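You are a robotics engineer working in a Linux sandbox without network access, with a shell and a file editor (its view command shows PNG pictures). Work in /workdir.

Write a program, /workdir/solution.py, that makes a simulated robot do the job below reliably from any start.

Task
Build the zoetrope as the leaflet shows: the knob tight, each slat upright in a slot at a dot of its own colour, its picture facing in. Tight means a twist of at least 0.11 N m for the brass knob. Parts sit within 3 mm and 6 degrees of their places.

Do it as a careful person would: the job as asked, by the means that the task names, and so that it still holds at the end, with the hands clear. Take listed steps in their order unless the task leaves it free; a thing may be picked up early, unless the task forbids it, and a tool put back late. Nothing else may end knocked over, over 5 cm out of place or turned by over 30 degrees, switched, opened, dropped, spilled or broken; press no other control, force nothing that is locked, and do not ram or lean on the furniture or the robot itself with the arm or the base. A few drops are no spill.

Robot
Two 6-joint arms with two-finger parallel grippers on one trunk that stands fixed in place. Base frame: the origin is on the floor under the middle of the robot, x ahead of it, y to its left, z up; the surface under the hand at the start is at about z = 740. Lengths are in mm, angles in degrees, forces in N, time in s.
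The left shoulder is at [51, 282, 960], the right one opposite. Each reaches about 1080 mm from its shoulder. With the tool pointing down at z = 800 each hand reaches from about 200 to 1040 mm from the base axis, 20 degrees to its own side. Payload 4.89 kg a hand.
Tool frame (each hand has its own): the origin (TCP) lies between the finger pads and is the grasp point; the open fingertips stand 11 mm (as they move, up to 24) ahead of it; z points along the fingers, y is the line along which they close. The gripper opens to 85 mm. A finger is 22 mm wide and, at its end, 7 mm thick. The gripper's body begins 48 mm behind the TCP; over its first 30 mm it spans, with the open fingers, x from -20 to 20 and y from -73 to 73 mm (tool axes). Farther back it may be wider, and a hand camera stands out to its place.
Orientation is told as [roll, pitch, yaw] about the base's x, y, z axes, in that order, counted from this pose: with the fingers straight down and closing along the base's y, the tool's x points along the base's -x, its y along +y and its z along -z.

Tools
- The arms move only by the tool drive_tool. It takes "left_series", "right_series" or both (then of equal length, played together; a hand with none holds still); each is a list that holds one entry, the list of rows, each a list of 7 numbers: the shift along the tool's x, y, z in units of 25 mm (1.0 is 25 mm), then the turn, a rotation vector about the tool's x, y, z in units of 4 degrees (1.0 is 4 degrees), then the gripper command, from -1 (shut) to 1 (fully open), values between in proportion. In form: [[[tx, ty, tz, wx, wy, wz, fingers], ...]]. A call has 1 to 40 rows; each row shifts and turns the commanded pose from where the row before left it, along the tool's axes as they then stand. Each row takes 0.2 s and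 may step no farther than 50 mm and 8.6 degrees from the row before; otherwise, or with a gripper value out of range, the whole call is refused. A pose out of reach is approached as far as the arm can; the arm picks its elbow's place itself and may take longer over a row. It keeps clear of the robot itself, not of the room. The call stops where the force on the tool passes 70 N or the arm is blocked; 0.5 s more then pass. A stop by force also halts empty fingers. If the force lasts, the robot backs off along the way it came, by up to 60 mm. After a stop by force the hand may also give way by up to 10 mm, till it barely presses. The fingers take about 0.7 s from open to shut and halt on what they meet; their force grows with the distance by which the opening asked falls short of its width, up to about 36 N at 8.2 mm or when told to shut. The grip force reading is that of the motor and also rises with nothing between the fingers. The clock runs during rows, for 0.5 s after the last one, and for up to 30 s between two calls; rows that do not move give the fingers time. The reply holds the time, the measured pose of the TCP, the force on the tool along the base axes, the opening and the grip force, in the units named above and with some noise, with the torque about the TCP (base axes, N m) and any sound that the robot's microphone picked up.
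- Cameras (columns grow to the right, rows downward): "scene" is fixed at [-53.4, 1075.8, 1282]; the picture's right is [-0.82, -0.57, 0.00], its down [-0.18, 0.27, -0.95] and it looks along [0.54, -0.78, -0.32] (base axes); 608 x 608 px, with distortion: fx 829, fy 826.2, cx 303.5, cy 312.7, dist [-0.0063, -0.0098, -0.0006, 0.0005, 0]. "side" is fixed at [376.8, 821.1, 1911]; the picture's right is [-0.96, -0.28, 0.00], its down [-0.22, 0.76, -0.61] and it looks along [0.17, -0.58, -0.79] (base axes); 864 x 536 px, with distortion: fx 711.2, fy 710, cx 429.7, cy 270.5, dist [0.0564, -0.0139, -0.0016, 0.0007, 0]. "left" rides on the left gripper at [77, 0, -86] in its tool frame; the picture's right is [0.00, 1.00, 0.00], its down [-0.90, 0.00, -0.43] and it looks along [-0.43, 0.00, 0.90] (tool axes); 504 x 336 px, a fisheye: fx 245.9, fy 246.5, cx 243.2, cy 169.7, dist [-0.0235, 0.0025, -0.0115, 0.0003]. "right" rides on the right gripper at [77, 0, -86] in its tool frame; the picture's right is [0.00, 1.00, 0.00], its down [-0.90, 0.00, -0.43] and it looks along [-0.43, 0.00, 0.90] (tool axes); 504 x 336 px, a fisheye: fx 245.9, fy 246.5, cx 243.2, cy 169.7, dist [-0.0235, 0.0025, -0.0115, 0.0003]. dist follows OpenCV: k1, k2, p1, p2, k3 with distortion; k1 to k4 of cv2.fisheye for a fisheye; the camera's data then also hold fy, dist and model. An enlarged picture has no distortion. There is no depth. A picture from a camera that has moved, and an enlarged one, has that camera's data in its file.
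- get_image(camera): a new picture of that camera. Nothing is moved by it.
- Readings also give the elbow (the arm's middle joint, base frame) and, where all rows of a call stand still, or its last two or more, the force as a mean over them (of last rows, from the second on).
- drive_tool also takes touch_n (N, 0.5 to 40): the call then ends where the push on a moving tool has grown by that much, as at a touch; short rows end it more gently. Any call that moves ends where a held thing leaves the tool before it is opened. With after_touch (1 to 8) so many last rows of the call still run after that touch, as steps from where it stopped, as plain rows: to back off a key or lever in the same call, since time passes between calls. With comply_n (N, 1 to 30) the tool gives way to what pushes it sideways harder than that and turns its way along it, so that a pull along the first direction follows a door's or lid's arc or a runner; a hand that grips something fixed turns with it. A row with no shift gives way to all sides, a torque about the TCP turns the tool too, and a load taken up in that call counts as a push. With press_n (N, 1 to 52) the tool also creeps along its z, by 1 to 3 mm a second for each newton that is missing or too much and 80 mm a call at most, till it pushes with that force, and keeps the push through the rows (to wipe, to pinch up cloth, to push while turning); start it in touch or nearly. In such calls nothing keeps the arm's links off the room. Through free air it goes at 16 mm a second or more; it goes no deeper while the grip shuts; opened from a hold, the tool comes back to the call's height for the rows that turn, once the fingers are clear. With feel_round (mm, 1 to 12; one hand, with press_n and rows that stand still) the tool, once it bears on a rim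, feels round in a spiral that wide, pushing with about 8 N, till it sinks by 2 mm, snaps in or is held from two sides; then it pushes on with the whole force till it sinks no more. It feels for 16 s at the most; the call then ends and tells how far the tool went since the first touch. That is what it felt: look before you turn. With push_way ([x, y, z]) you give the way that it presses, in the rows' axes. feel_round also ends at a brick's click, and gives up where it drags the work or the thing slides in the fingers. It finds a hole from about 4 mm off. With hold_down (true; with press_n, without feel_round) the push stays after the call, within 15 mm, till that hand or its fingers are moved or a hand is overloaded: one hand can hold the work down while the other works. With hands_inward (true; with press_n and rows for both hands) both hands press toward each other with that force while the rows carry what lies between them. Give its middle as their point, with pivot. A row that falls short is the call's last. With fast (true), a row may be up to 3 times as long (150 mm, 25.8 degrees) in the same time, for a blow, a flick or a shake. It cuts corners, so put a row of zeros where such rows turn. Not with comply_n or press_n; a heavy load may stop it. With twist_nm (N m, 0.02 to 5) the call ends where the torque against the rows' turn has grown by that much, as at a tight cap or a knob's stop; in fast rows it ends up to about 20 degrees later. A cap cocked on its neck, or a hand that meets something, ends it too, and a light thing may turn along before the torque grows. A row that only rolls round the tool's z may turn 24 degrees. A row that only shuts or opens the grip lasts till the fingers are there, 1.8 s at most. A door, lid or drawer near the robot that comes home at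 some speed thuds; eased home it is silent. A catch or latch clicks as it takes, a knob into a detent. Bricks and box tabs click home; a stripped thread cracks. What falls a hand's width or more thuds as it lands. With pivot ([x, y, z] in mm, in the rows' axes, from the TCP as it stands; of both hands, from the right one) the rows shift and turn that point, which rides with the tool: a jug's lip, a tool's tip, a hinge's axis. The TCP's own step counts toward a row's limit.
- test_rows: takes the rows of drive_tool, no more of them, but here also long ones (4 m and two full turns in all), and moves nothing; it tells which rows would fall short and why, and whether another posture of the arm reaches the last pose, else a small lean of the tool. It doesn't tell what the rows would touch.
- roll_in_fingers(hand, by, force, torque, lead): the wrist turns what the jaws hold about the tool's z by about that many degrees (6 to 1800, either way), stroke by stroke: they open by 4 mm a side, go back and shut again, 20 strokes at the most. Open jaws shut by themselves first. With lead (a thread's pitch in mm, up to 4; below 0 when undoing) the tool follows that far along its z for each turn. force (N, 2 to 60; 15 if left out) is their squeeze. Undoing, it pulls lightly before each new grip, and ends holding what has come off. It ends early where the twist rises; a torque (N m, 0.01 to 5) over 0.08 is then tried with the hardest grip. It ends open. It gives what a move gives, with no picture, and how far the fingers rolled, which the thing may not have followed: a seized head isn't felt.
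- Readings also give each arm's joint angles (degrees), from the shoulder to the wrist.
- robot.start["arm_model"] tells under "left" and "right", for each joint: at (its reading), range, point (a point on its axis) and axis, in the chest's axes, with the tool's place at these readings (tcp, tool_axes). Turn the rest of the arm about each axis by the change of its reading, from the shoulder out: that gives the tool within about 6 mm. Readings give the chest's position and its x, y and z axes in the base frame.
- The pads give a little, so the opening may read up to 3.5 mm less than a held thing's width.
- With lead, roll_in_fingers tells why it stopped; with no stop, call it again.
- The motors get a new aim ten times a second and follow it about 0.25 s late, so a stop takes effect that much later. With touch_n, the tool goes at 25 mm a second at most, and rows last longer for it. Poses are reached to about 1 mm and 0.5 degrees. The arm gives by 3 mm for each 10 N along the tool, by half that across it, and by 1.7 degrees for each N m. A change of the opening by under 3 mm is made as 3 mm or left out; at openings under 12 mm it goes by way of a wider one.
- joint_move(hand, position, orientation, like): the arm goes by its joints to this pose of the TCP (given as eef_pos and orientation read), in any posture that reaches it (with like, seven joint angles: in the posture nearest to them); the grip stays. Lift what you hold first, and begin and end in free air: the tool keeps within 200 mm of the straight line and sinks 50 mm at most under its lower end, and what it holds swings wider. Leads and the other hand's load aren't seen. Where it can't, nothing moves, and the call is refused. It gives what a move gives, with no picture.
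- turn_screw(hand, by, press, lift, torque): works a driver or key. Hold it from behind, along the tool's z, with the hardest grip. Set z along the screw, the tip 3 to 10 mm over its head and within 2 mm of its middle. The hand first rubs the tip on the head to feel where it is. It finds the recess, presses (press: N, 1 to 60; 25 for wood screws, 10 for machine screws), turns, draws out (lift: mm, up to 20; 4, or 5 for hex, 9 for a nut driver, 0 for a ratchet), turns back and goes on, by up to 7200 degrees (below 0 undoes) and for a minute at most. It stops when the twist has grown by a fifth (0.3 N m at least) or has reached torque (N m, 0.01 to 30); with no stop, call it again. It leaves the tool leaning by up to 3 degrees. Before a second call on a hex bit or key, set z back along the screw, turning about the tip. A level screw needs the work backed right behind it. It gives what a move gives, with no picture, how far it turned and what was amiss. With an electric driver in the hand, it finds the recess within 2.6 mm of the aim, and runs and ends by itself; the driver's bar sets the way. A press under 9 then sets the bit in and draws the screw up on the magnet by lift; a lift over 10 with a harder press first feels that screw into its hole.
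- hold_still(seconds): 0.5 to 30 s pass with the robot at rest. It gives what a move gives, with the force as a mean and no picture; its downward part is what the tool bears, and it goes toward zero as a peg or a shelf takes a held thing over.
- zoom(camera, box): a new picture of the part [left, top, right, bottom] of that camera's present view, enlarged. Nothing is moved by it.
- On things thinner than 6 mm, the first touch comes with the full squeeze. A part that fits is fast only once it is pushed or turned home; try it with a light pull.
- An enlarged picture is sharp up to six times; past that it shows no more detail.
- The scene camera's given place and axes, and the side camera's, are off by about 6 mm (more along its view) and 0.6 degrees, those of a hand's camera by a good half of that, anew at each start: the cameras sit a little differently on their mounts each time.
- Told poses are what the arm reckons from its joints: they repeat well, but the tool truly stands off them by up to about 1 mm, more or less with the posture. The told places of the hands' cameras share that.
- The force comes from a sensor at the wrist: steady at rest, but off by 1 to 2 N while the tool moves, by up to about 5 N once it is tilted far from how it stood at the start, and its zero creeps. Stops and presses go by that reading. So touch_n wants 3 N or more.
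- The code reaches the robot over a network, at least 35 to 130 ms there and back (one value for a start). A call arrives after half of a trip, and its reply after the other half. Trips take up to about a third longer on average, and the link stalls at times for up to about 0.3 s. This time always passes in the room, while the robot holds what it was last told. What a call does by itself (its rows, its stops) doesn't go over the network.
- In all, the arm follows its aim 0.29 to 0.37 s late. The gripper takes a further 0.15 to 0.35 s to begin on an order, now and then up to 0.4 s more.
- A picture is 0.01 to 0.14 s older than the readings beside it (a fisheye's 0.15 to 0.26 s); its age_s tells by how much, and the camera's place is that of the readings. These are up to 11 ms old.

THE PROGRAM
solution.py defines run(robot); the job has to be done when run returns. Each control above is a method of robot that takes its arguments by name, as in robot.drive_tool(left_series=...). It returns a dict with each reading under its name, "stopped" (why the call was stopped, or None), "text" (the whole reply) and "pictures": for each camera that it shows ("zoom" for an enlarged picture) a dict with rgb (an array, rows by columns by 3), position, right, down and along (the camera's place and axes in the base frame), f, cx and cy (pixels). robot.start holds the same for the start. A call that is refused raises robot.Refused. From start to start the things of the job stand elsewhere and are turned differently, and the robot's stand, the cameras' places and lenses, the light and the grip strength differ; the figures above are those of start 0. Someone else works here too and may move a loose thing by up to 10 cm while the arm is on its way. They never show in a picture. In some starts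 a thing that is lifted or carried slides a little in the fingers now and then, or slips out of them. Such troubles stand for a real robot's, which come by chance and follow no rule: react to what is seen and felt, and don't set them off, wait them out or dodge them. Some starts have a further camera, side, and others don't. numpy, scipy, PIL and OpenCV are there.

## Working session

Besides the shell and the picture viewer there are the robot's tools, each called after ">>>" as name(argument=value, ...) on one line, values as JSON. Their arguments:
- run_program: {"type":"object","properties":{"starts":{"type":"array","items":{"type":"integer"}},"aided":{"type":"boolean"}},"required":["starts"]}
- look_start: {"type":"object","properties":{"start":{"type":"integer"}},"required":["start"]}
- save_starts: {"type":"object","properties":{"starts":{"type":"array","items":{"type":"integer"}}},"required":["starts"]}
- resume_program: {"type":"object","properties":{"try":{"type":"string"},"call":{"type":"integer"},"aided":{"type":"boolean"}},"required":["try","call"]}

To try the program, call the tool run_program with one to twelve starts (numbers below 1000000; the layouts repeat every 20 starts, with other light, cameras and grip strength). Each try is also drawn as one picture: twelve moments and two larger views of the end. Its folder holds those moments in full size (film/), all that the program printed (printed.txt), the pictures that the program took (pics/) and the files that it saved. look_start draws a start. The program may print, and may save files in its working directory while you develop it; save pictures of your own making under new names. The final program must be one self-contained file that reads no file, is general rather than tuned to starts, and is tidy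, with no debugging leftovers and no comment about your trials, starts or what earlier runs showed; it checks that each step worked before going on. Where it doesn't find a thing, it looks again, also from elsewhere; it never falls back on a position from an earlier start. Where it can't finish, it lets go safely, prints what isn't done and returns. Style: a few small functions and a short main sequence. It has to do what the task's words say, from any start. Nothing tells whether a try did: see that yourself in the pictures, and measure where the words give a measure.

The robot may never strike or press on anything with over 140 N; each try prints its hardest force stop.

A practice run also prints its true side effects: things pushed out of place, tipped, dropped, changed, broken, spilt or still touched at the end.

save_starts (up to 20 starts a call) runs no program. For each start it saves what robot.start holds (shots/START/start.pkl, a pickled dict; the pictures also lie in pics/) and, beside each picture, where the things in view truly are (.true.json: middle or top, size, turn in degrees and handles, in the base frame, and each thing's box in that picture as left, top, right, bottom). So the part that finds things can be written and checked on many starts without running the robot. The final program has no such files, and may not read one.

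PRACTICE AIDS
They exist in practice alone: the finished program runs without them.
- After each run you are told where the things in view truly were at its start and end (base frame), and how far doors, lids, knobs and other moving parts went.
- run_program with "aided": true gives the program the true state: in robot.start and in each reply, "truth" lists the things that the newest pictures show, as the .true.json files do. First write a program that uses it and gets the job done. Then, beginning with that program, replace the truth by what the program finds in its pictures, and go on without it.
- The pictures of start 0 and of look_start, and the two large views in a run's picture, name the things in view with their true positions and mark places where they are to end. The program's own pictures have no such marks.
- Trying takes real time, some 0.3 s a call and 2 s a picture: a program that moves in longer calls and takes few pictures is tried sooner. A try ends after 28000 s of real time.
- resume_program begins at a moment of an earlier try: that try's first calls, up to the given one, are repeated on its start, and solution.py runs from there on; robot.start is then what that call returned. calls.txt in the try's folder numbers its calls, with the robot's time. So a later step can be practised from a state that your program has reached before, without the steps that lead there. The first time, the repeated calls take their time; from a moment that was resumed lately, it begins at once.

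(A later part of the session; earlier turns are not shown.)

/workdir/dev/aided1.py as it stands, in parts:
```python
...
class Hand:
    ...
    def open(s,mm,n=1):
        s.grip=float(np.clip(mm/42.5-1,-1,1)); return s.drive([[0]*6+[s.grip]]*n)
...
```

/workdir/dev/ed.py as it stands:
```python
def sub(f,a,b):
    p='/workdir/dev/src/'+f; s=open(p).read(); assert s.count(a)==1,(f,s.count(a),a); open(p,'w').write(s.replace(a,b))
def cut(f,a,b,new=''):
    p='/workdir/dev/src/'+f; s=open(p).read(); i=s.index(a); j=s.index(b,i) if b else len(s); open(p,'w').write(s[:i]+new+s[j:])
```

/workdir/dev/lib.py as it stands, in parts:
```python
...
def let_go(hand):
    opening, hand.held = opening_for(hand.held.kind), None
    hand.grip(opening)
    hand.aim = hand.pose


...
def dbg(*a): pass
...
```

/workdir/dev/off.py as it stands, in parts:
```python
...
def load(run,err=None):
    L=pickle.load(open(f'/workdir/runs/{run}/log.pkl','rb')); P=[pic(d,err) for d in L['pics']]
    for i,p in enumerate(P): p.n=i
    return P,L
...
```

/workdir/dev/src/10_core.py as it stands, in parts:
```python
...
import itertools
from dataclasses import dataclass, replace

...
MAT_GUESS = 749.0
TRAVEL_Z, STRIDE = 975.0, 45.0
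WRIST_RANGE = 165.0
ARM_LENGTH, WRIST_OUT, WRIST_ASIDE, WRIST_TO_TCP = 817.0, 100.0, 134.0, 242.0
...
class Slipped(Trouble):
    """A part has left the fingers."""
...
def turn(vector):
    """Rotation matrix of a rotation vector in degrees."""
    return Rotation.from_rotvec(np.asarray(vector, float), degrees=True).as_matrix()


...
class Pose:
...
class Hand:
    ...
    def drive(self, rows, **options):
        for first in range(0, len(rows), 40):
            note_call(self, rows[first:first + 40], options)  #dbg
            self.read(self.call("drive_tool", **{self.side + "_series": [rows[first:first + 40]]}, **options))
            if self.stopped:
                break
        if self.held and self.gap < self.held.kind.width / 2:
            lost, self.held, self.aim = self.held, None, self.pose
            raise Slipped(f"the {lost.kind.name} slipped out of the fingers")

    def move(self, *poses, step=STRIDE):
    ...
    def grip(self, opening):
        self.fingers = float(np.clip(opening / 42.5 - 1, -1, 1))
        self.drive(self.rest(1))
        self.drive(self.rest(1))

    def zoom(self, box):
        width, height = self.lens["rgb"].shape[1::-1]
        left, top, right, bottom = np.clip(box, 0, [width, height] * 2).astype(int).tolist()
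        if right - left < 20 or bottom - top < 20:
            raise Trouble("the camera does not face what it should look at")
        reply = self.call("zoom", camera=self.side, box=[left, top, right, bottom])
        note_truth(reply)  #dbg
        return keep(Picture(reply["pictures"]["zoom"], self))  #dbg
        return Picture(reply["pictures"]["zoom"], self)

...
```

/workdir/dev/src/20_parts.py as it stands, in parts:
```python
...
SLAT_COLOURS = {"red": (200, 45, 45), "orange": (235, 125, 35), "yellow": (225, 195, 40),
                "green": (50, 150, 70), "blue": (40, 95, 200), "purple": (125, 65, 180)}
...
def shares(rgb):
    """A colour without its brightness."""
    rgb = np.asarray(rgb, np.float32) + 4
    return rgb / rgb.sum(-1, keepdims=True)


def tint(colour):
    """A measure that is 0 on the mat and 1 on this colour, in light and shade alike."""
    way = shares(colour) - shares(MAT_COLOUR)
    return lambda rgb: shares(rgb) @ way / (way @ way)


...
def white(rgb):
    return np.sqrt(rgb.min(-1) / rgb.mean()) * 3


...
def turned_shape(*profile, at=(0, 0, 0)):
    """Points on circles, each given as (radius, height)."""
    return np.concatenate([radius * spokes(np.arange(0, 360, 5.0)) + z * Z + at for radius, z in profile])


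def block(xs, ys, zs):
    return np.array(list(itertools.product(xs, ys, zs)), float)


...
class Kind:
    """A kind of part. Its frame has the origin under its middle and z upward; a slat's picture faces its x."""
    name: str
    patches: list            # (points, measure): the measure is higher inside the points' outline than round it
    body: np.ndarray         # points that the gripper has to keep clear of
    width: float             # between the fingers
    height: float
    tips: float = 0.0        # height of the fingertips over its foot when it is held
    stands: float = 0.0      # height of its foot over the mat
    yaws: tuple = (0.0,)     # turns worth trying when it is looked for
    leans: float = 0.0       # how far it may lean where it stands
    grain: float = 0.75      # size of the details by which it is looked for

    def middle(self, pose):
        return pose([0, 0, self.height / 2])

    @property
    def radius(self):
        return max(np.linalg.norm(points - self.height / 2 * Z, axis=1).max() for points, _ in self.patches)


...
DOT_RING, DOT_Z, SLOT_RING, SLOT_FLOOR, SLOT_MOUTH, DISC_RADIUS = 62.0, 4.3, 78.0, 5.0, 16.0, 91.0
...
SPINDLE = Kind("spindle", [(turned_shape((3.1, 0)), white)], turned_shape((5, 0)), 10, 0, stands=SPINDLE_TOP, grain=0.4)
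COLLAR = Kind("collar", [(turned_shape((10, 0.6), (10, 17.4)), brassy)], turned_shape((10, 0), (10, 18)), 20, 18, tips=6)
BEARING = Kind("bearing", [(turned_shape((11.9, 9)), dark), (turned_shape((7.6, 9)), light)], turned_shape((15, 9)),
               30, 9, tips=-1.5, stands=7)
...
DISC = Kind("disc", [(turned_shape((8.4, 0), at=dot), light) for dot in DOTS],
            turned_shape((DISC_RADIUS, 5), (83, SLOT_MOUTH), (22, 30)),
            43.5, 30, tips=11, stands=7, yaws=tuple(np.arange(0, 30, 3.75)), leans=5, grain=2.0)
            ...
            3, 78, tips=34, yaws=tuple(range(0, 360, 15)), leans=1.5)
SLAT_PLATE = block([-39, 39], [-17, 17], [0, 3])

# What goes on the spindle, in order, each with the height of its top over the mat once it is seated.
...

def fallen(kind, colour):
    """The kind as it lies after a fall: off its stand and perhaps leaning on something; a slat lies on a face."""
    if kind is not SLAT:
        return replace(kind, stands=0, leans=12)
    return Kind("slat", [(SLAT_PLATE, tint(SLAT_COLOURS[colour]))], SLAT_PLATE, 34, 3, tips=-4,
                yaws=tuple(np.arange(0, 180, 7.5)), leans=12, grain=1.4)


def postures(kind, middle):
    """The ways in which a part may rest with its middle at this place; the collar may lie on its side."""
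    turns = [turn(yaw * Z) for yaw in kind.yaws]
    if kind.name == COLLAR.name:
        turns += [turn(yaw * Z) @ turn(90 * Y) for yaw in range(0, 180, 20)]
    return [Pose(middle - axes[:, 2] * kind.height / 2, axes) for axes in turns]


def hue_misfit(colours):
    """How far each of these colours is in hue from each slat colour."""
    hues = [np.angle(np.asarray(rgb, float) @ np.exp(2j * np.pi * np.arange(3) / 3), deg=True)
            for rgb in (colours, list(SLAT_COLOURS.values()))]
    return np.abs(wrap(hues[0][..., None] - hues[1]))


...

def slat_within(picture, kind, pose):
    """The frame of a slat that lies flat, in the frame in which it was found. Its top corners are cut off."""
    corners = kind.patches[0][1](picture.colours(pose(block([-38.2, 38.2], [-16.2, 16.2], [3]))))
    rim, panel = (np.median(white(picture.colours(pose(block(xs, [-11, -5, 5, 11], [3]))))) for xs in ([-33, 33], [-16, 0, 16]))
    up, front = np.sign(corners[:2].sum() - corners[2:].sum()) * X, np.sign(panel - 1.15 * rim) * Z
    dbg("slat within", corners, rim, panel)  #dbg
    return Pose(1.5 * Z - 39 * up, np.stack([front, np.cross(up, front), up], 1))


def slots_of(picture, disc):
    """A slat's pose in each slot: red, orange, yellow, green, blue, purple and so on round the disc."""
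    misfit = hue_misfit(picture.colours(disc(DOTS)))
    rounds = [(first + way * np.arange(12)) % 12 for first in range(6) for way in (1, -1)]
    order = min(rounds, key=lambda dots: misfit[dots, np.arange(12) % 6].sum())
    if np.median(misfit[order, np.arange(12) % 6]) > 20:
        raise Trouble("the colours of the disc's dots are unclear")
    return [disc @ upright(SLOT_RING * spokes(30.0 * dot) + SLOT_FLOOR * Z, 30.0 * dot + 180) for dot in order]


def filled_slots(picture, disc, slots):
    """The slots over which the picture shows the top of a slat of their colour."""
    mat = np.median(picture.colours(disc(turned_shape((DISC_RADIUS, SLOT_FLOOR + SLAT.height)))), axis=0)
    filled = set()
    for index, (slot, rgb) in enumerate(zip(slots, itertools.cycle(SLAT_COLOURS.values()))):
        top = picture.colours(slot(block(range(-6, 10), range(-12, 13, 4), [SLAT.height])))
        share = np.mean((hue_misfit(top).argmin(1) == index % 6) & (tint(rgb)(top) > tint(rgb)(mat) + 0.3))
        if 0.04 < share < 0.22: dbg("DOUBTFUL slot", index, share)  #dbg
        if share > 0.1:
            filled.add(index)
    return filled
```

```bash
cd /workdir && cat dev/src/50_handle.py dev/src/60_build.py
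```

```text
# ---------------------------------------------------------------- taking and carrying

NUDGES = sorted(((2.2 * x, 2.2 * y, 0) for x in range(-2, 3) for y in range(-2, 3) if abs(x * y) < 4), key=np.linalg.norm)


def opening_for(kind):
    return kind.width + 13


def grasps(part):
    """Ways to take a part: (tool pose, the part's pose in the tool). A ring that lies on its side is taken aslant."""
    kind, pose = part.kind, part.pose
    if pose.tilt < 45:
        depth = (kind.tips + fingertips(kind.width)) * Z
        if kind is SLAT:
            holds = [Pose(depth + higher * Z, tool(yaw)) for yaw in (90, -90) for higher in (0, 20, 32)]
        elif part.colour:
            holds = [Pose(depth + along * X, tool(yaw)) for yaw in (0, 180) for along in range(-24, 25, 12)]
        else:
            holds = [Pose(depth, tool(yaw)) for yaw in range(0, 360, 15)]
        return [(pose @ hold, hold.inverse()) for hold in holds]
    found, middle = [], kind.middle(pose)
    for yaw in bearing_of(pose.axes[:, 2]) + np.array([0, 180]):
        axes, lying = tool(yaw, 45), turn(yaw * Z) @ turn(90 * Y)
        grasp = Pose(middle - axes[:, 2] * (fingertips(kind.width) - 1.5), axes)
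        found.append((grasp, grasp.inverse() @ Pose(middle - lying[:, 2] * kind.height / 2, lying)))
    return found


def hand_over(pose):
    """The pose from which the hand goes down slowly: its fingertips are still above the slats."""
    return pose.at(max(pose.place[2] + 55, MAT_GUESS + 135))


def still_there(hand, part):
    pose, quality, _ = spot(hand.look(part.kind.middle(part.pose), part.kind.radius + 12), part.kind, [part.pose], 4)
    dbg("before closing", pose.place - part.pose.place, quality)  #dbg
    return quality > 0.3 and apart(pose.place, part.pose.place) < 2.5


def grab(bench, hand, part, suits):
    """Grips the part in the roomiest way that suits what follows."""
    kind, points, opening = part.kind, bench.obstacles(part), opening_for(part.kind)
    bench.forget(part)

    def merit(grasp, held):
        return (min(gripper_clearance(grasp, opening, points), 8) - abs(hand.wrist(grasp)) / 60
                - 30 * abs(grasp.axes[2, 1]) - np.linalg.norm(held.place) / 4)

    options = [(grasp, held) for grasp, held in grasps(part)
               if hand.reaches(hand_over(grasp)) and gripper_clearance(grasp, opening, points) > -1 and suits(held)]
    if not options:
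        raise Trouble(f"the {hand.side} hand has no way to take the {part}")
    grasp, held = max(options, key=lambda option: merit(*option))
    dbg("take", part, "room", gripper_clearance(grasp, opening, points), "yaw", yaw_of(grasp.axes), held.place)  #dbg
    hand.grip(opening)
    hand.travel(hand_over(grasp))
    touched = hand.feel(grasp.raised(25), 5) or hand.feel(grasp, 3)
    if hand.pose.place[2] < grasp.place[2] + 5 and (kind is SLAT or still_there(hand, part)):
        if touched:
            hand.back_off(fingertips(kind.width) - fingertips(opening) + 0.2)
        hand.grip(0)
        if abs(hand.gap - kind.width) < 2.0:
            held = hand.pose.inverse() @ part.pose if part.pose.tilt < 45 else held
            hand.held, hand.taken_at = Part(kind, Pose(held.place * [1, 0, 1], held.axes), part.colour), hand.pose
            note_held(hand, "gripped")  #dbg
            return
        hand.grip(opening)
    hand.back_off(30)
    raise Trouble(f"the fingers missed the {part}")


def take(bench, hand, part, suits):
    grab(bench, hand, part, suits)
    if part.kind is SLAT and part.pose.place[2] == bench.mat:
        bench.fixtures.append(part.pose(SLAT.body[SLAT.body[:, 2] < 20]))
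    hand.rise(18, step=5)
    hand.move(hand.above(hand.aim, TRAVEL_Z))
    note_held(hand, "lifted")  #dbg


def let_go(hand):
    opening, hand.held = opening_for(hand.held.kind), None
    hand.grip(opening)
    hand.aim = hand.pose


def lower_into(hand, entrance, depth, enough):
    """Lowers the held part by feel into or on to its seat; where it lands on the rim, it tries beside that place.

    At the tool pose `entrance` the part's foot is level with the rim; it has gone in once it is `enough` lower.
    If it has slid in the fingers, the highest landing tells where the rim is.
    """
    def now():
        return entrance.place[2] - hand.pose.place[2]

    def sink(nudge):
        goal = Pose(entrance.place + turn(yaw_of(entrance.axes) * Z) @ nudge - depth * Z, entrance.axes)
        if sunk or hand.stopped:
            hand.back_off(now() - min([*sunk.values(), now()]) + enough + 5)
            hand.move(goal.at(hand.aim.place[2]))
        for _ in range(2):
            touched = hand.feel(Pose(at_height(hand.aim.place, goal.place[2]), goal.axes), 1.2, comply_n=2)
            if not touched or now() > max(enough, depth - 10):
                break
        dbg("sunk", hand.held, nudge, now(), "of", depth, "moved", hand.pose.place[:2] - goal.place[:2])  #dbg
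        return now()

    sunk = {}
    hand.feel(entrance.raised(9), 5)
    for nudge in NUDGES:
        sunk[nudge] = sink(nudge)
        best = max(sunk, key=sunk.get)
        needed = min(enough, min(sunk.values()) + 0.7 * enough)
        if sunk[best] > needed and (best == nudge or sink(best) > needed):
            return
    hand.back_off(25)
    raise Trouble(f"the {hand.held} did not go into its place")


def put_back(bench, hand):
    """Lowers what the hand holds, by feel, to where it was taken from."""
    try:
        bench.use(hand).travel(hand.above(hand.taken_at, TRAVEL_Z))
        if not hand.feel(hand.taken_at.raised(12), 5):
            hand.feel(hand.taken_at.raised(-5), 1.2, comply_n=2)
    except Trouble as trouble:
        print("While putting a part back:", trouble)
    if hand.held:
        bench.parts.insert(0, Part(hand.held.kind, hand.taken_at @ hand.held.pose, hand.held.colour))
        let_go(hand)
    hand.back_off(30)


def take_fallen_slat(bench, hand, part, suits):
    """The other hand picks the slat up by its edges and holds it upright for this one to take."""
    helper = bench.use(bench.other(hand))
    examine(bench, helper, part)
    picture = helper.view(part.kind.middle(part.pose), 55, OVERHEAD)
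    slat = slat_within(picture, part.kind, spot(picture, part.kind, [part.pose], 3)[0])
    take(bench, helper, part, lambda held: (held @ slat).axes[0, 2] < 0 and (held @ slat).place[0] < 55)
    helper.travel(Pose(at_height(bench.spindle - 130 * X, 1000), tool(-45 * np.sign(helper.shoulder[1]), -90)))
    slat = helper.held.pose @ slat
    grab(bench, hand, Part(SLAT, helper.pose @ slat, part.colour),
         lambda held: suits(held) and held.place[2] - fingertips(SLAT.width) > slat.place[0] + 14)
    lying, helper.held = helper.taken_at @ helper.held.pose, None
    hand.taken_at = upright(lying.place) @ hand.held.pose.inverse()
    helper.grip(opening_for(part.kind))
    helper.move(helper.aim.nudged([0, 0, -70, 0, 0, 0]), step=10)
    helper.park()
# ---------------------------------------------------------------- the steps

TIGHT, TWIST_ASKED = 0.11, 0.17


def on_spindle(bench, hand, held):
    """A tool pose within reach that has the held part upright with its foot at the spindle's tip, or None."""
    poses = [upright(bench.spindle, yaw) @ held.inverse() for yaw in range(0, 360, 15)]
    return min((pose for pose in poses if hand.reaches(pose.raised(60))), key=lambda pose: abs(hand.wrist(pose)),
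               default=None)


def bring_to_spindle(bench, kind, depth, enough):
    """Fetches a part and lowers it on to the spindle; the hand still holds it, unless it has slipped out."""
    part = bench.known(kind)
    hand = bench.use(bench.nearer(part.pose.place))
    find_spindle(bench, hand)
    examine(bench, hand, part)
    try:
        take(bench, hand, part, lambda held: on_spindle(bench, hand, held))
        entrance = on_spindle(bench, hand, hand.held.pose)
        hand.travel(entrance.raised(20))
        lower_into(hand, entrance, depth if part.pose.tilt < 45 else 16, enough)
    except Slipped as trouble:
        print("Checking whether it fell on to the spindle:", trouble)
    return hand


def feel_top(bench, hand, gap, top):
    """Feels with the fingertips beside the spindle how far the stack stands over this height."""
    wanted = Pose(at_height(bench.spindle, bench.mat + top + fingertips(gap)), tool(hand.heading(bench.spindle)))
    hand.move(hand.above(hand.aim, hand.aim.place[2] + 30), step=8)
    hand.travel(wanted.at(bench.spindle[2] + 50))
    hand.grip(gap)
    touched = hand.feel(wanted.raised(-7), 3)
    dbg("felt top", hand.pose.place[2] - wanted.place[2], touched)  #dbg
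    return hand.pose.place[2] - wanted.place[2] if touched else -np.inf


def thread(bench, kind, top):
    """Puts a ring on the spindle; gives the hand that now rests on it and how far it still has to go down."""
    depth = min(SPINDLE_TOP - (top - kind.height) + 3, 44 + fingertips(kind.width) + kind.tips)
    hand = bring_to_spindle(bench, kind, depth, 6)
    if hand.held:
        let_go(hand)
    off = feel_top(bench, hand, 34 if kind is DISC else 13, top)
    if off < -3:
        hand.back_off(20)
        raise Trouble(f"the {kind.name} is not on the spindle")
    bench.loose[kind] -= 1
    return hand, off


def press_home(hand, kind, off):
    """Bearings are push fits; the other rings are pressed only if they hang."""
    seated = hand.pose.place[2] - off
    for _ in range(4):
        if kind is BEARING or off > 1.5:
            hand.drive(hand.rest(12), press_n=50 if kind is BEARING else 30)
            off = hand.pose.place[2] - seated
            dbg("pressed", kind.name, off, hand.force)  #dbg
        if off < 1.5:
            break
    hand.back_off(18)
    if abs(off) > 2.5:
        raise Trouble(f"the {kind.name} is not seated: its top is {off:.0f} mm off")


def set_knob(bench):
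    hand = bring_to_spindle(bench, KNOB, 9, 2)
    if not hand.held and feel_top(bench, hand, 0, SPINDLE_TOP + 5) < 0:
        hand.back_off(20)
        raise Trouble("the knob is not on the spindle")
    if not hand.held:
        hand.back_off(10)
        hand.grip(opening_for(KNOB))
        hand.feel(hand.aim.at(bench.spindle[2] - 3 + KNOB.tips + fingertips(KNOB.width)), 3)
    hand.held = None
    bench.loose[KNOB] = 0
    return hand


def screw_down(bench, hand):
    """Rolls the knob down its thread until the twist rises."""
    grasp = Pose(at_height(hand.pose.place, bench.spindle[2] - 3 + KNOB.tips + fingertips(KNOB.width)),
                 tool(hand.heading(bench.spindle)))
    lowest, rolled = bench.mat + STACK[-1][1] + KNOB.tips + fingertips(KNOB.width), 0.0
    for _ in range(7):
        reply = hand.call("roll_in_fingers", hand=hand.side, by=600, force=25, torque=TWIST_ASKED, lead=THREAD_PITCH)
        hand.read(reply)
        rolled += reply["fingers rolled"]
        dbg("rolled", rolled, hand.pose.place[2] - lowest, hand.stopped)  #dbg
        risen = hand.stopped and "twist" in hand.stopped
        hand.aim, hand.fingers = hand.pose, opening_for(KNOB) / 42.5 - 1
        hand.move(grasp.at(max(grasp.place[2] - rolled / 360 * THREAD_PITCH, lowest)))
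        if risen and rolled > 1200:
            return


def twist(hand):
    """Turns the knob on a little with the hardest grip; gives the greatest twist that it took."""
    unloaded, twists = hand.torque[2], []
    hand.grip(0)
    while len(twists) < 8 and max(twists, default=0) < TWIST_ASKED + 0.02:
        hand.move(Pose(hand.aim.place, turn(-1.5 * Z) @ hand.aim.axes))
        twists.append(hand.torque[2] - unloaded)
    dbg("twists", unloaded, np.array(twists))  #dbg
    hand.grip(opening_for(KNOB))
    return max(twists)


def tighten(bench, hand):
    """Gives what is amiss with the knob, if anything."""
    screw_down(bench, hand)
    tight = any(twist(hand) > TIGHT + 0.04 for _ in range(4))
    off = feel_top(bench, hand, 0, STACK[-1][1] + KNOB.height - 2)
    hand.back_off(20)
    return [] if tight and abs(off) < 2.5 else ["the knob is not screwed down tight"]


def turn_disc(bench, hand, by):
    """Takes the disc by its hub and turns it on its bearings."""
    height = bench.mat + STACK[2][1] - 13 + fingertips(DISC.width)
    grasp = Pose(at_height(bench.spindle, height), tool(hand.heading(bench.spindle) - by / 2))
    hand.grip(opening_for(DISC))
    hand.travel(grasp.raised(70))
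    if not hand.feel(grasp, 4):
        hand.grip(DISC.width - 3)
        hand.move(Pose(grasp.place, turn(by * Z) @ grasp.axes))
        hand.grip(opening_for(DISC))
        bench.slots = [spun(bench, slot, by) for slot in bench.slots]
    hand.back_off(70)


def spun(bench, slot, by):
    return upright(bench.spindle, by) @ upright(bench.spindle).inverse() @ slot


def at_mouth(slot, held):
    return (slot @ held.inverse()).raised(SLOT_MOUTH - SLOT_FLOOR)


def insert_slat(bench, index):
    part = bench.known(SLAT, list(SLAT_COLOURS)[index % 6])
    hand = bench.nearer(part.pose.place)
    hand = bench.use(hand if part.kind is SLAT else bench.other(hand))
    look_at_disc(bench, hand)
    if index in bench.filled:
        return

    def suits(held, by=0):
        return hand.reaches(at_mouth(spun(bench, bench.slots[index], by), held).at(TRAVEL_Z - 15))

    holds = [held for _, held in grasps(Part(SLAT, upright(part.pose.place)))]
    by = min((by for by in range(-165, 166, 15) if any(suits(held, by) for held in holds)), key=abs)
    if by:
        turn_disc(bench, hand, by + 15 * np.sign(by))
        look_at_disc(bench, hand)
    if part.kind is SLAT:
        examine(bench, hand, part)
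        take(bench, hand, part, suits)
    else:
        take_fallen_slat(bench, hand, part, suits)
    entrance = at_mouth(bench.slots[index], hand.held.pose)
    hand.travel(hand.above(entrance, TRAVEL_Z))
    lower_into(hand, entrance, 22, 9.5)
    let_go(hand)
    hand.rise(50, step=8)
    note_placed(hand, part, bench.slots[index])  #dbg
    look_at_disc(bench, hand)
    if index not in bench.filled:
        raise Trouble(f"the {part} does not stand in its slot")


def insist(bench, step, *arguments):
    """Tries a step several times; after a failure the hands put back what they hold."""
    for tries_left in reversed(range(7)):
        try:
            return step(bench, *arguments)
        except Trouble as trouble:
            dbg("TROUBLE", step.__name__, trouble)  #dbg
            for hand in (bench.left, bench.right):
                if hand.held:
                    put_back(bench, hand)
            if not tries_left:
                raise


def fill_slots(bench):
    """Gives the slats that are still missing; one that cannot be had now is tried again after the others."""
    for index in list(range(12)) * 3:
        try:
            if index not in bench.filled:
                insist(bench, insert_slat, index)
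        except Trouble as trouble:
            print("Leaving a slot for later:", trouble)
    return [f"a {list(SLAT_COLOURS)[index % 6]} slat is not in its slot" for index in range(12) if index not in bench.filled]


def build(bench):
    """Gives what is amiss."""
    insist(bench, find_base)
    insist(bench, calibrate_on, bench.left, BEARING)
    insist(bench, calibrate_on, bench.right, DISC)
    for kind, top in STACK:
        hand, off = insist(bench, thread, kind, top)
        press_home(hand, kind, off)
    return tighten(bench, insist(bench, set_knob)) + fill_slots(bench)


def run(robot):
    bench = Bench(robot)
    try:
        amiss = build(bench)
    except Trouble as trouble:
        amiss = [f"{trouble}, so the later steps were left out"]
    finally:  #dbg
        dump(truth=robot.start.get("truth"))  #dbg
    print("Not done: " + "; ".join(amiss) if amiss else "The zoetrope is built.")
    bench.left.park()
    bench.right.park()
```

```bash
cd /workdir && cp -r dev/src dev/src_v4 && cat dev/build.py dev/ed.py dev/dbg.py dev/off.py dev/t_inject.py dev/t_drop.py
```

```text
import sys,glob
final='--final' in sys.argv
extra=[a for a in sys.argv[1:] if not a.startswith('--')]
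src=''
for f in sorted(glob.glob('/workdir/dev/src/*.py')): src+=open(f).read().rstrip('\n')+'\n\n\n'
src=src.rstrip('\n')+'\n'
if final: src=''.join(l for l in src.splitlines(True) if not l.rstrip().endswith('#dbg'))
else:
    open('/workdir/dev/lib.py','w').write(src+'\ndef dbg(*a): pass\ndef note_fit(*a): pass\n')
    src+='\n'+open('/workdir/dev/dbg.py').read()
    for f in extra: src+='\n'+open(f).read()
open('/workdir/solution.py','w').write(src)
def sub(f,a,b):
    p='/workdir/dev/src/'+f; s=open(p).read(); assert s.count(a)==1,(f,s.count(a),a); open(p,'w').write(s.replace(a,b))
def cut(f,a,b,new=''):
    p='/workdir/dev/src/'+f; s=open(p).read(); i=s.index(a); j=s.index(b,i) if b else len(s); open(p,'w').write(s[:i]+new+s[j:])
import pickle as _pickle, sys as _sys, json as _json
_LOG=open('debug.txt','w'); _PICS=[]; _TRUTH=[None]; _TIME=[0]
def dbg(*a):
    _LOG.write('%.1f '%_TIME[0]+' '.join(str(np.round(x,2)) if isinstance(x,(np.ndarray,float)) else str(x) for x in a)+'\n'); _LOG.flush()
_CALL=['']
def note_call(h,rows,o): _CALL[0]='%d rows %s'%(len(rows),o or '')
def note_reply(h,r):
    _TIME[0]=r['time']
    if r.get('truth'): _TRUTH[0]=r['truth']
    if not r.get('pictures'):
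        dbg('   .',h.side[0],_CALL[0],r[h.side+'_eef_pos'],r[h.side+'_orientation'],'gap',h.gap,'F',r[h.side+'_force'],'T',r[h.side+'_wrist_torque'],(h.stopped or '')[:110], '|'.join(l for l in r['text'].split('\n') if not l.startswith(('left','right','chest','time','stopped')))[:300])
    _CALL[0]=''
def keep(p):
    f=_sys._getframe(2); names=[]
    while f and len(names)<5: names.append(f.f_code.co_name); f=f.f_back
    p.n=len(_PICS)
    _PICS.append(dict(tag='<'.join(names),side=p.hand.side,jpg=cv2.imencode('.png',p.rgb)[1],f=p.focal,middle=p.middle,told=(p.told.place,p.told.axes),tool=(p.tool.place,p.tool.axes),gap=p.gap,err=np.array(p.hand.camera_error),truth=_TRUTH[0],time=_TIME[0]))
    dbg('   pic',p.n,_PICS[-1]['tag']); return p
def dump(**k): _pickle.dump(dict(pics=_PICS,**k),open('log.pkl','wb'))
def note_truth(r):
    if r.get('truth'): _TRUTH[0]=r['truth']
def note_fit(pictures,kind,pose,edges):
    for p,e in zip(pictures,edges): _PICS[p.n].setdefault('fits',[]).append((kind.name,pose.place,pose.axes,e.quality(pose)))
_AIDED=[None]
def _truth(hand,name,near):
    if not hand.robot.start.get('truth'): return None
    T=[t for t in hand.robot.get_image(camera=hand.side)['truth'] if name in t['name']]
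    t=min(T,key=lambda t:np.linalg.norm(np.array(t['centre'])-near),default=None)
    return t
def note_held(hand,tag):
    p=hand.held; m=p.kind.middle(hand.pose@p.pose); t=_truth(hand,(p.colour+' '+p.kind.name).strip(),m)
    if t: dbg('HELD',tag,t['name'],'off',hand.pose.inverse()(t['centre'])-p.kind.middle(p.pose),'tilt',t['tilt'],'gap',hand.gap)
def note_placed(hand,part,slot):
    t=_truth(hand,part.colour+' slat',SLAT.middle(slot))
    if t: dbg('PLACED',t['name'],'off',slot.inverse()(t['centre'])-[0,0,39],'tilt',t['tilt'])
import sys,pickle; sys.path.insert(0,'/workdir/dev')
import numpy as np,cv2
import lib; from lib import *
np.set_printoptions(precision=2,suppress=True,linewidth=160)
class FakeHand:
    def __init__(s,side,err): s.side=side; s.camera_error=err
def pic(d,err=None):
    p=Picture.__new__(Picture); p.rgb=cv2.imdecode(d['jpg'],1); p.focal=d['f']; p.middle=d['middle']; p.told=Pose(*d['told']); p.tool=Pose(*d['tool']); p.gap=d['gap']; p.fields={}
    e=d['err'] if err is None else err[d['side']]
    p.hand=FakeHand(d['side'],e); p.correct(e); p.truth=d['truth']; p.tag=d['tag']; p.time=d['time']; return p
def load(run,err=None):
    L=pickle.load(open(f'/workdir/runs/{run}/log.pkl','rb')); P=[pic(d,err) for d in L['pics']]
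    for i,p in enumerate(P): p.n=i
    return P,L
def draw(p,*sets,k=1):
    a=cv2.resize(p.rgb[:,:,::-1].copy(),None,fx=k,fy=k,interpolation=cv2.INTER_CUBIC)
    for s,c in zip(sets,[(0,255,0),(255,0,255),(255,255,0),(0,0,255),(255,255,255),(0,255,255)]*9):
        for u in (p.pixels(np.atleast_2d(s))+.5)*k-.5: cv2.circle(a,tuple(int(v) for v in np.round(u*8)),6,c,-1,cv2.LINE_AA,3)
    cv2.putText(a,str(getattr(p,'n','')),(3,14),0,0.5,(0,255,255),1); return a
def mont(ims,cols,h=400,out='/tmp/m.png'):
    r=[]
    for a in ims:
        k=h/max(a.shape[:2]); a=cv2.resize(a,None,fx=k,fy=k,interpolation=cv2.INTER_AREA if k<1 else cv2.INTER_CUBIC)
        if a.ndim==2: a=cv2.cvtColor(a,cv2.COLOR_GRAY2BGR)
        r.append(np.pad(a,((0,h-a.shape[0]),(0,h-a.shape[1]),(0,0))))
    while len(r)%cols: r.append(np.zeros_like(r[0]))
    cv2.imwrite(out,np.vstack([np.hstack(r[i:i+cols]) for i in range(0,len(r),cols)]))
def circ(c,r,n=36): return np.array(c)+r*spokes(np.arange(n)*360/n)

def outl(p,kind,pose,n=60): return np.concatenate([pose(outline(p,pose,pts,max(n//len(kind.patches),10))[0]) for pts,_ in kind.patches])
# dev only: lets go of things on purpose to exercise the recovery
_drive=Hand.drive; _INJ=dict(rng=None,part=None,left=None,n=0)
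P_RING,P_SLAT=0.12,0.17
def _inject(self,rows,**o):
    I=_INJ
    if I['rng'] is None: I['rng']=np.random.default_rng(int(abs(self.robot.start['pictures']['left']['position'][0]*1000+self.robot.start['pictures']['left']['f']*977)))
    if self.held is not None and self.held is not I['part']:
        I['part']=self.held; k=self.held.kind
        p=P_SLAT if k is SLAT else P_RING if k in (COLLAR,BEARING,WASHER) else 0
        I['left']=int(I['rng'].integers(5,34)) if I['rng'].random()<p else None
    if self.held is not None and I['left'] is not None and not o:
        if I['left']<len(rows):
            k=I['left']; I['left']=None
            if k: _drive(self,rows[:k])
            w=self.held.kind.width; dbg('INJECT drop',self.held,self.pose.place)
            self.robot.drive_tool(**{self.side+'_series':[[[0.0]*6+[(w+8)/42.5-1]]]})
            return _drive(self,self.rest(5))
        I['left']-=len(rows)
    return _drive(self,rows,**o)
Hand.drive=_inject
def _t(hand,name,near):
    t=_truth(hand,name,np.array(near,float)); dbg('TRUTH',t and {k:v for k,v in t.items() if k!='box'}); return t
def run(robot):
    b=Bench(robot); R,L=b.right,b.left
    try:
        for t in robot.start['truth']:
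            if 'slat' in t['name']: b.parts.append(Part(SLAT,upright(at_height(t['centre'],749),180),t['name'].split()[0]))
        L.park()
        part=min(b.parts,key=lambda p:apart(p.pose.place,(525,-310)))
        take(b,R,part,lambda held:True)
        def foot():
            p=R.pose@R.held.pose
            R.look(p([0,0,39]),50); R.look(p([0,0,0]),22)
        foot()
        slot=upright(np.array([695,-251,762.])+78*spokes(38+120),38+120+180)
        R.travel(Pose(over_slot(slot,R.held.pose).place+10*Z,over_slot(slot,R.held.pose).axes)); foot()
        R.travel(Pose(np.array([640,-420,975.]),tool(60)))
        let_go(R); R.drive(R.rest(8)); dbg('sound',R.text[-300:])
        R.view(np.array([640,-420,750.]),110,FROM_HIGH_UP)
        t=_t(R,'green slat',(640,-420,750))
        c=np.array(t['centre']); R.view(c,55,OVERHEAD); R.view(c,55,ASLANT,60)
        p=R.view(c,55,OVERHEAD)
        # direction of the long side from the picture
        g=tint(SLAT_COLOURS['green'])(p.rgb)>0.5
        w=p.on_level(np.argwhere(g)[:,::-1],752); w=w[np.linalg.norm(w-c,axis=1)<48][:,:2].astype(np.float32)
        (cx,cy),(a,bb),ang=cv2.minAreaRect(w); ang=wrap(ang if a>bb else ang+90,180); dbg('rect',cx,cy,a,bb,ang)
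        R.grip(43); axes=tool(ang); G=Pose(np.array([cx,cy,749+22.]),axes)
        R.travel(hand_over(G)); R.feel(Pose(G.place+15*Z,axes),5); R.feel(Pose(G.place-3*Z,axes),1,4)
        dbg('touch',R.pose.place)
        R.drive(R.rest(2)); R.back_off(1.0); R.grip(30); R.look(c,55); dbg('gap',R.gap)
        R.rise(18,step=5); R.rise(150); R.look(R.pose([0,0,22]),55); _t(R,'green slat',R.pose.place)
        A=Pose(np.array([480,-22,960.]),tool(90,-90))
        for nm,P in (('A',A),('A2',A.nudged([0,0,0,0,0,180])),('B',Pose(A.place,tool(0,-90))),('C',Pose(A.place,tool(45,-90))),('D',Pose(A.place,tool(45,-90)).nudged([0,0,0,0,0,180]))):
            dbg(nm,P.axes[:,2],P.axes[:,0],R.reaches(P),R.wrist(P))
        R.travel(Pose(np.array([480,-100,1000.]),tool(45)))
        D=Pose(np.array([520,-20,960.]),tool(45,-90)); R.move(D); dbg('joints',R.text)
        _t(R,'green slat',R.pose.place)
        for ang in (90,180):
            rows=[[0,0,0,0,0,2.0,R.fingers]]*(ang//8)
            dbg('test',ang,robot.test_rows(right_series=[rows])['text'][-400:])
            dbg('test',-ang,robot.test_rows(right_series=[[[0,0,0,0,0,-2.0,R.fingers]]*(ang//8)])['text'][-400:])
        mid=R.pose([0,0,21.5]); n=R.pose.axes[:,2]
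        L.grip(16)
        for yaw in (30,-30): L.view(mid,55,ASLANT,bearing_of(-n)+yaw)
        G=Pose(mid+39*Z,tool(bearing_of(n)+90 if abs(L.wrist(Pose(mid,tool(bearing_of(n)+90))))<abs(L.wrist(Pose(mid,tool(bearing_of(n)-90)))) else bearing_of(n)-90))
        L.travel(Pose(G.place+60*Z,G.axes)); L.feel(G,4); dbg('L',L.text); L.look(mid,55)
        L.grip(0); dbg('gaps',L.gap,L.force,L.torque)
        R.grip(55); R.move(R.aim.nudged([0,0,-60,0,0,0]),step=10); L.look(mid,55)
        t=_t(L,'green slat',mid); dbg('in hand',L.pose.inverse()(t['centre']))
    finally: dump(truth=robot.start.get("truth"))
```

```bash
cd /workdir && ls runs | tail -30; for r in runs/020_start45 runs/020_start47 runs/020_start42; do echo == $r; grep -v '   \. \|   pic' $r/debug.txt | grep -n -i 'TROUBLE\|stray' | head -20; done
```

```text
010_start36
011_start0
012_start0
013_start23
014_start23
015_start23
016_start23
017_start21
017_start25
017_start29
017_start32
017_start36
017_start38
018_start0
019_start29
019_start32
019_start36
019_start38
020_start41
020_start42
020_start43
020_start45
020_start46
020_start47
020_start48
020_start50
020_start51
020_start53
020_start55
020_start59
== runs/020_start45
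146:1087.7 TROUBLE insert_slat the purple slat is not where it was seen
176:1229.5 TROUBLE insert_slat the slat slipped out of the fingers
183:1269.4 strays 
190:1336.3 TROUBLE insert_slat the orange slat is not where it was seen
194:1353.9 TROUBLE insert_slat the orange slat is not where it was seen
198:1390.7 TROUBLE insert_slat the orange slat is not where it was seen
205:1432.8 strays 
212:1469.2 TROUBLE insert_slat the orange slat is not where it was seen
216:1480.7 TROUBLE insert_slat the orange slat is not where it was seen
220:1497.2 TROUBLE insert_slat the orange slat is not where it was seen
272:1775.5 TROUBLE insert_slat the orange slat is not where it was seen
275:1819.0 strays 
283:1860.0 TROUBLE insert_slat the orange slat is not where it was seen
289:1899.9 TROUBLE insert_slat the orange slat is not where it was seen
293:1910.1 TROUBLE insert_slat the orange slat is not where it was seen
297:1944.4 TROUBLE insert_slat the orange slat is not where it was seen
300:1986.3 strays 
307:2032.4 TROUBLE insert_slat the orange slat is not where it was seen
311:2067.6 TROUBLE insert_slat the orange slat is not where it was seen
315:2080.2 TROUBLE insert_slat the orange slat is not where it was seen
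== runs/020_start47
37:266.0 TROUBLE thread the bearing is not where it was seen
73:448.8 strays 
114:864.8 TROUBLE insert_slat the slat slipped out of the fingers
188:1240.3 strays 
194:1280.8 TROUBLE insert_slat the red slat is not where it was seen
198:1298.6 TROUBLE insert_slat the red slat is not where it was seen
202:1309.8 TROUBLE insert_slat the red slat is not where it was seen
210:1352.6 strays 
216:1394.9 TROUBLE insert_slat the red slat is not where it was seen
220:1413.3 TROUBLE insert_slat the red slat is not where it was seen
228:1454.1 strays 
233:1495.2 TROUBLE insert_slat the red slat is not where it was seen
237:1513.1 TROUBLE insert_slat the red slat is not where it was seen
244:1551.5 TROUBLE insert_slat the slat slipped out of the fingers
252:1595.8 strays 
314:1966.8 strays 
== runs/020_start42
211:1418.9 TROUBLE insert_slat the slat slipped out of the fingers
215:1460.3 strays 
225:1527.7 TROUBLE insert_slat the fingers missed the blue slat
229:1568.3 strays 
240:1635.7 TROUBLE insert_slat the fingers missed the blue slat
245:1654.1 TROUBLE insert_slat the blue slat is not where it was seen
249:1694.1 strays 
259:1761.4 TROUBLE insert_slat the fingers missed the blue slat
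263:1802.2 strays 
273:1869.3 TROUBLE insert_slat the fingers missed the blue slat
277:1909.8 strays 
288:1977.0 TROUBLE insert_slat the fingers missed the blue slat
310:2071.1 TROUBLE insert_slat the blue slat is not where it was seen
313:2111.1 strays 
323:2178.3 TROUBLE insert_slat the fingers missed the blue slat
326:2219.1 strays 
335:2260.1 TROUBLE insert_slat the blue slat is not where it was seen
344:2302.5 TROUBLE insert_slat the fingers missed the blue slat
349:2321.1 TROUBLE insert_slat the blue slat is not where it was seen
354:2339.5 TROUBLE insert_slat the blue slat is not where it was seen
```

```bash
cd /workdir && grep -h 'slat within' runs/*/debug.txt | tail -12; grep -h -o 'gap [0-9.]* F.*\(left the\|no longer\|slip\).*' runs/020_start4[1257]/debug.txt | grep -v TROUBLE | cut -c1-260 | head -8
cat > /tmp/q.py <<'E'
import sys; sys.path.insert(0,'/workdir/dev')
import pickle,numpy as np
for run in ('018_start0','019_start29','019_start38','020_start42','020_start45','020_start47'):
    L=pickle.load(open(f'/workdir/runs/{run}/log.pkl','rb')); P=L['pics']
    segs=[]; 
    for i,d in enumerate(P):
        if d['tag'].startswith('photograph') and (not segs or i>segs[-1]+11): segs.append(i)
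    odd={}
    for i,d in enumerate(P):
        for t in d['truth'] or []:
            if 'slat' in t['name'] and t.get('tilt',0)>8 and t['centre'][2]<870: odd.setdefault((t['name'],tuple(np.round(np.array(t['centre'])/3)*3),round(t['tilt']/3)*3),[]).append(i)
    print(run,len(P),'surveys',segs); 
    for k,v in odd.items(): print('   ',k[0],[int(x) for x in k[1]],k[2],v[0],v[-1])
E
python /tmp/q.py
```

```text
1727.6 slat within [0.76 0.78 0.69 0.54] 2.4291544 2.430519
1513.3 slat within [0.38 0.39 0.27 0.2 ] 2.4964526 2.4349937
1621.3 slat within [0.37 0.41 0.29 0.11] 2.4945865 2.4304237
1747.1 slat within [0.38 0.39 0.27 0.14] 2.4790425 2.4371805
1855.1 slat within [0.16 0.22 0.41 0.39] 2.4975734 2.4326756
1962.7 slat within [0.09 0.27 0.4  0.38] 2.4995122 2.4250634
2164.0 slat within [0.31 0.41 0.29 0.26] 2.4639864 2.4323523
2288.2 slat within [0.23 0.33 0.41 0.37] 2.468301 2.4340706
2432.8 slat within [-0.02  0.18  0.34  0.34] 2.463162 2.43472
2558.3 slat within [0.06 0.19 0.36 0.35] 2.4627018 2.4318616
2666.4 slat within [0.37 0.38 0.14 0.13] 2.4560258 2.4368699
2807.0 slat within [0.1  0.13 0.38 0.34] 2.465383 2.4426517
gap 9.9 F [0.4, -0.3, 0.7] T [0.05, 0.01, 0.02] stopped in row 6 (right hand): the held thing left the tool; the commanded pose is now the measured one 
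gap 0.0 F [0.4, -0.3, -0.6] T [0.05, 0.02, 0.01] stopped in row 5 (left hand): the held thing left the tool; the commanded pose is now the measured one 
gap 0.0 F [-0.5, -0.1, 0.1] T [0.04, -0.06, 0.0] stopped in row 23 (left hand): the held thing left the tool; the commanded pose is now the measured one heard: thud
gap 0.0 F [-0.9, 0.6, 0.1] T [-0.1, -0.11, -0.02] stopped in row 5 (left hand): the held thing left the tool; the commanded pose is now the measured one 
gap 0.0 F [0.6, -0.4, -0.3] T [0.04, 0.09, -0.01] stopped in row 5 (right hand): the held thing left the tool; the commanded pose is now the measured one 
018_start0 14 surveys []
    green slat [675, -441, 741] 90 4 13
019_start29 187 surveys [0, 57, 95, 113, 169]
    orange slat [657, 99, 765] 90 87 186
    purple slat [558, -30, 804] 90 145 186
019_start38 249 surveys [0, 62, 115, 134, 151, 170, 196, 217, 230]
    blue slat [789, 135, 759] 90 99 114
    red slat [774, 105, 756] 90 115 248
    blue slat [780, 132, 756] 90 115 248
020_start42 337 surveys [0, 117, 135, 155, 173, 191, 216, 234, 258, 278, 296, 318]
    blue slat [810, 102, 756] 99 117 335
    blue slat [687, -3, 840] 180 336 336
020_start45 264 surveys [0, 106, 132, 174, 199, 230, 250]
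    orange slat [765, 228, 765] 90 106 263
020_start47 220 surveys [0, 51, 112, 130, 146, 166, 203]
    red slat [855, 204, 789] 12 82 196
```

```bash
cd /workdir && cat > /tmp/e1.py <<'E'
import sys; sys.path.insert(0,'/workdir/dev')
from ed import *
# ---- core
sub('10_core.py','from dataclasses import dataclass, replace','from dataclasses import dataclass')
sub('10_core.py','''        if self.held and self.gap < self.held.kind.width / 2:
            lost, self.held, self.aim = self.held, None, self.pose
            raise Slipped(f"the {lost.kind.name} slipped out of the fingers")
''','''        if self.held and self.gap < max(self.held.kind.width - 5, 1.2):
            lost = self.held
            self.let_go()
            raise Slipped(f"the {lost} slipped out of the fingers")
''')
sub('10_core.py','''    def zoom(self, box):
''','''    def let_go(self):
        width, self.held = max(self.held.kind.width, self.gap), None
        self.grip(width + FINGER_ROOM)
        self.aim = self.pose

    def zoom(self, box):
''')
sub('10_core.py','''TRAVEL_Z, STRIDE = 975.0, 45.0
''','''TRAVEL_Z, STRIDE, FINGER_ROOM = 975.0, 45.0, 13.0
''')
# ---- parts
sub('20_parts.py','''    yaws: tuple = (0.0,)     # turns worth trying when it is looked for
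    leans: float = 0.0       # how far it may lean where it stands
''','''    yaws: tuple = (0.0,)     # turns worth trying when it is looked for
    tumbles: tuple = ((0, 0),)   # with each, pitches and turns about its own z
    leans: float = 0.0       # how far it leans, as a rule, where it stands
''')
sub('20_parts.py','''turned_shape((10, 0), (10, 18)), 20, 18, tips=6)''','''turned_shape((10, 0), (10, 18)),
              20, 18, tips=6, yaws=tuple(range(0, 180, 20)), tumbles=((0, 0), (90, 0)))''')
sub('20_parts.py','''turned_shape((DISC_RADIUS, 5), (83, SLOT_MOUTH), (22, 30)),''','''turned_shape((DISC_RADIUS, 5), (83, SLOT_MOUTH), (73, SLOT_MOUTH), (22, 30)),''')
sub('20_parts.py','''SLAT_PLATE = block([-39, 39], [-17, 17], [0, 3])
''','''PLATE = block([-1.5, 1.5], [-17, 17], [0, 78])
FALLEN_SLATS = {colour: Kind("fallen slat", [(PLATE, tint(rgb))], PLATE, 3, 78, yaws=tuple(range(0, 360, 10)),
                             tumbles=((90, 0), (90, 45), (90, 90), (65, 0), (40, 0)), leans=8, grain=2.0)
                for colour, rgb in SLAT_COLOURS.items()}
''')
cut('20_parts.py','def fallen(kind, colour):','def hue_misfit','''def postures(kind, middle):
    """The ways, different to look at, in which a part may rest with its middle at this place."""
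    turns = [turn(yaw * Z) @ turn(pitch * Y) @ turn(spin * Z) for pitch, spin in kind.tumbles for yaw in kind.yaws
             if not (pitch == 90 and spin % 90 == 0 and yaw >= 180)]
    return [Pose(middle - axes[:, 2] * kind.height / 2, axes) for axes in turns]


''')
cut('20_parts.py','def slat_within','def slots_of','''def right_way_round(picture, kind, pose):
    """The true pose of a slat that lies flat, of the four with this outline: the corners at its foot are cut off."""
    def colours(ys, zs):
        return picture.colours(pose(block([1.5 * np.sign(pose.axes[2, 0])], ys, zs)))

    foot, top = (kind.patches[0][1](colours([-16.8, -16.2, 16.2, 16.8], zs)).mean() for zs in ([0.2, 0.8], [77.2, 77.8]))
    rim, panel = (np.median(white(colours([-11, -5, 5, 11], zs))) for zs in ([6, 72], [23, 39, 55]))
    up, front = np.sign(top - foot), np.sign(panel - 1.15 * rim) * np.sign(pose.axes[2, 0])
    dbg("right way round", foot, top, rim, panel)  #dbg
    return Pose(pose([0, 0, 39 - 39 * up]), pose.axes * [front, front * up, up])


''')
sub('20_parts.py','''        share = np.mean((hue_misfit(top).argmin(1) == index % 6) & (tint(rgb)(top) > tint(rgb)(mat) + 0.3))
''','''        vivid = (np.ptp(shares(top), axis=1) > 1.5 * np.ptp(shares(mat))) | (tint(rgb)(top) > tint(rgb)(mat) + 0.3)
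        share = np.mean(vivid & (hue_misfit(top).argmin(1) == index % 6))
''')
E
python /tmp/e1.py; grep -n "chroma" -r dev/*.py /tmp/*.py | head
```

```text
(no output)
```

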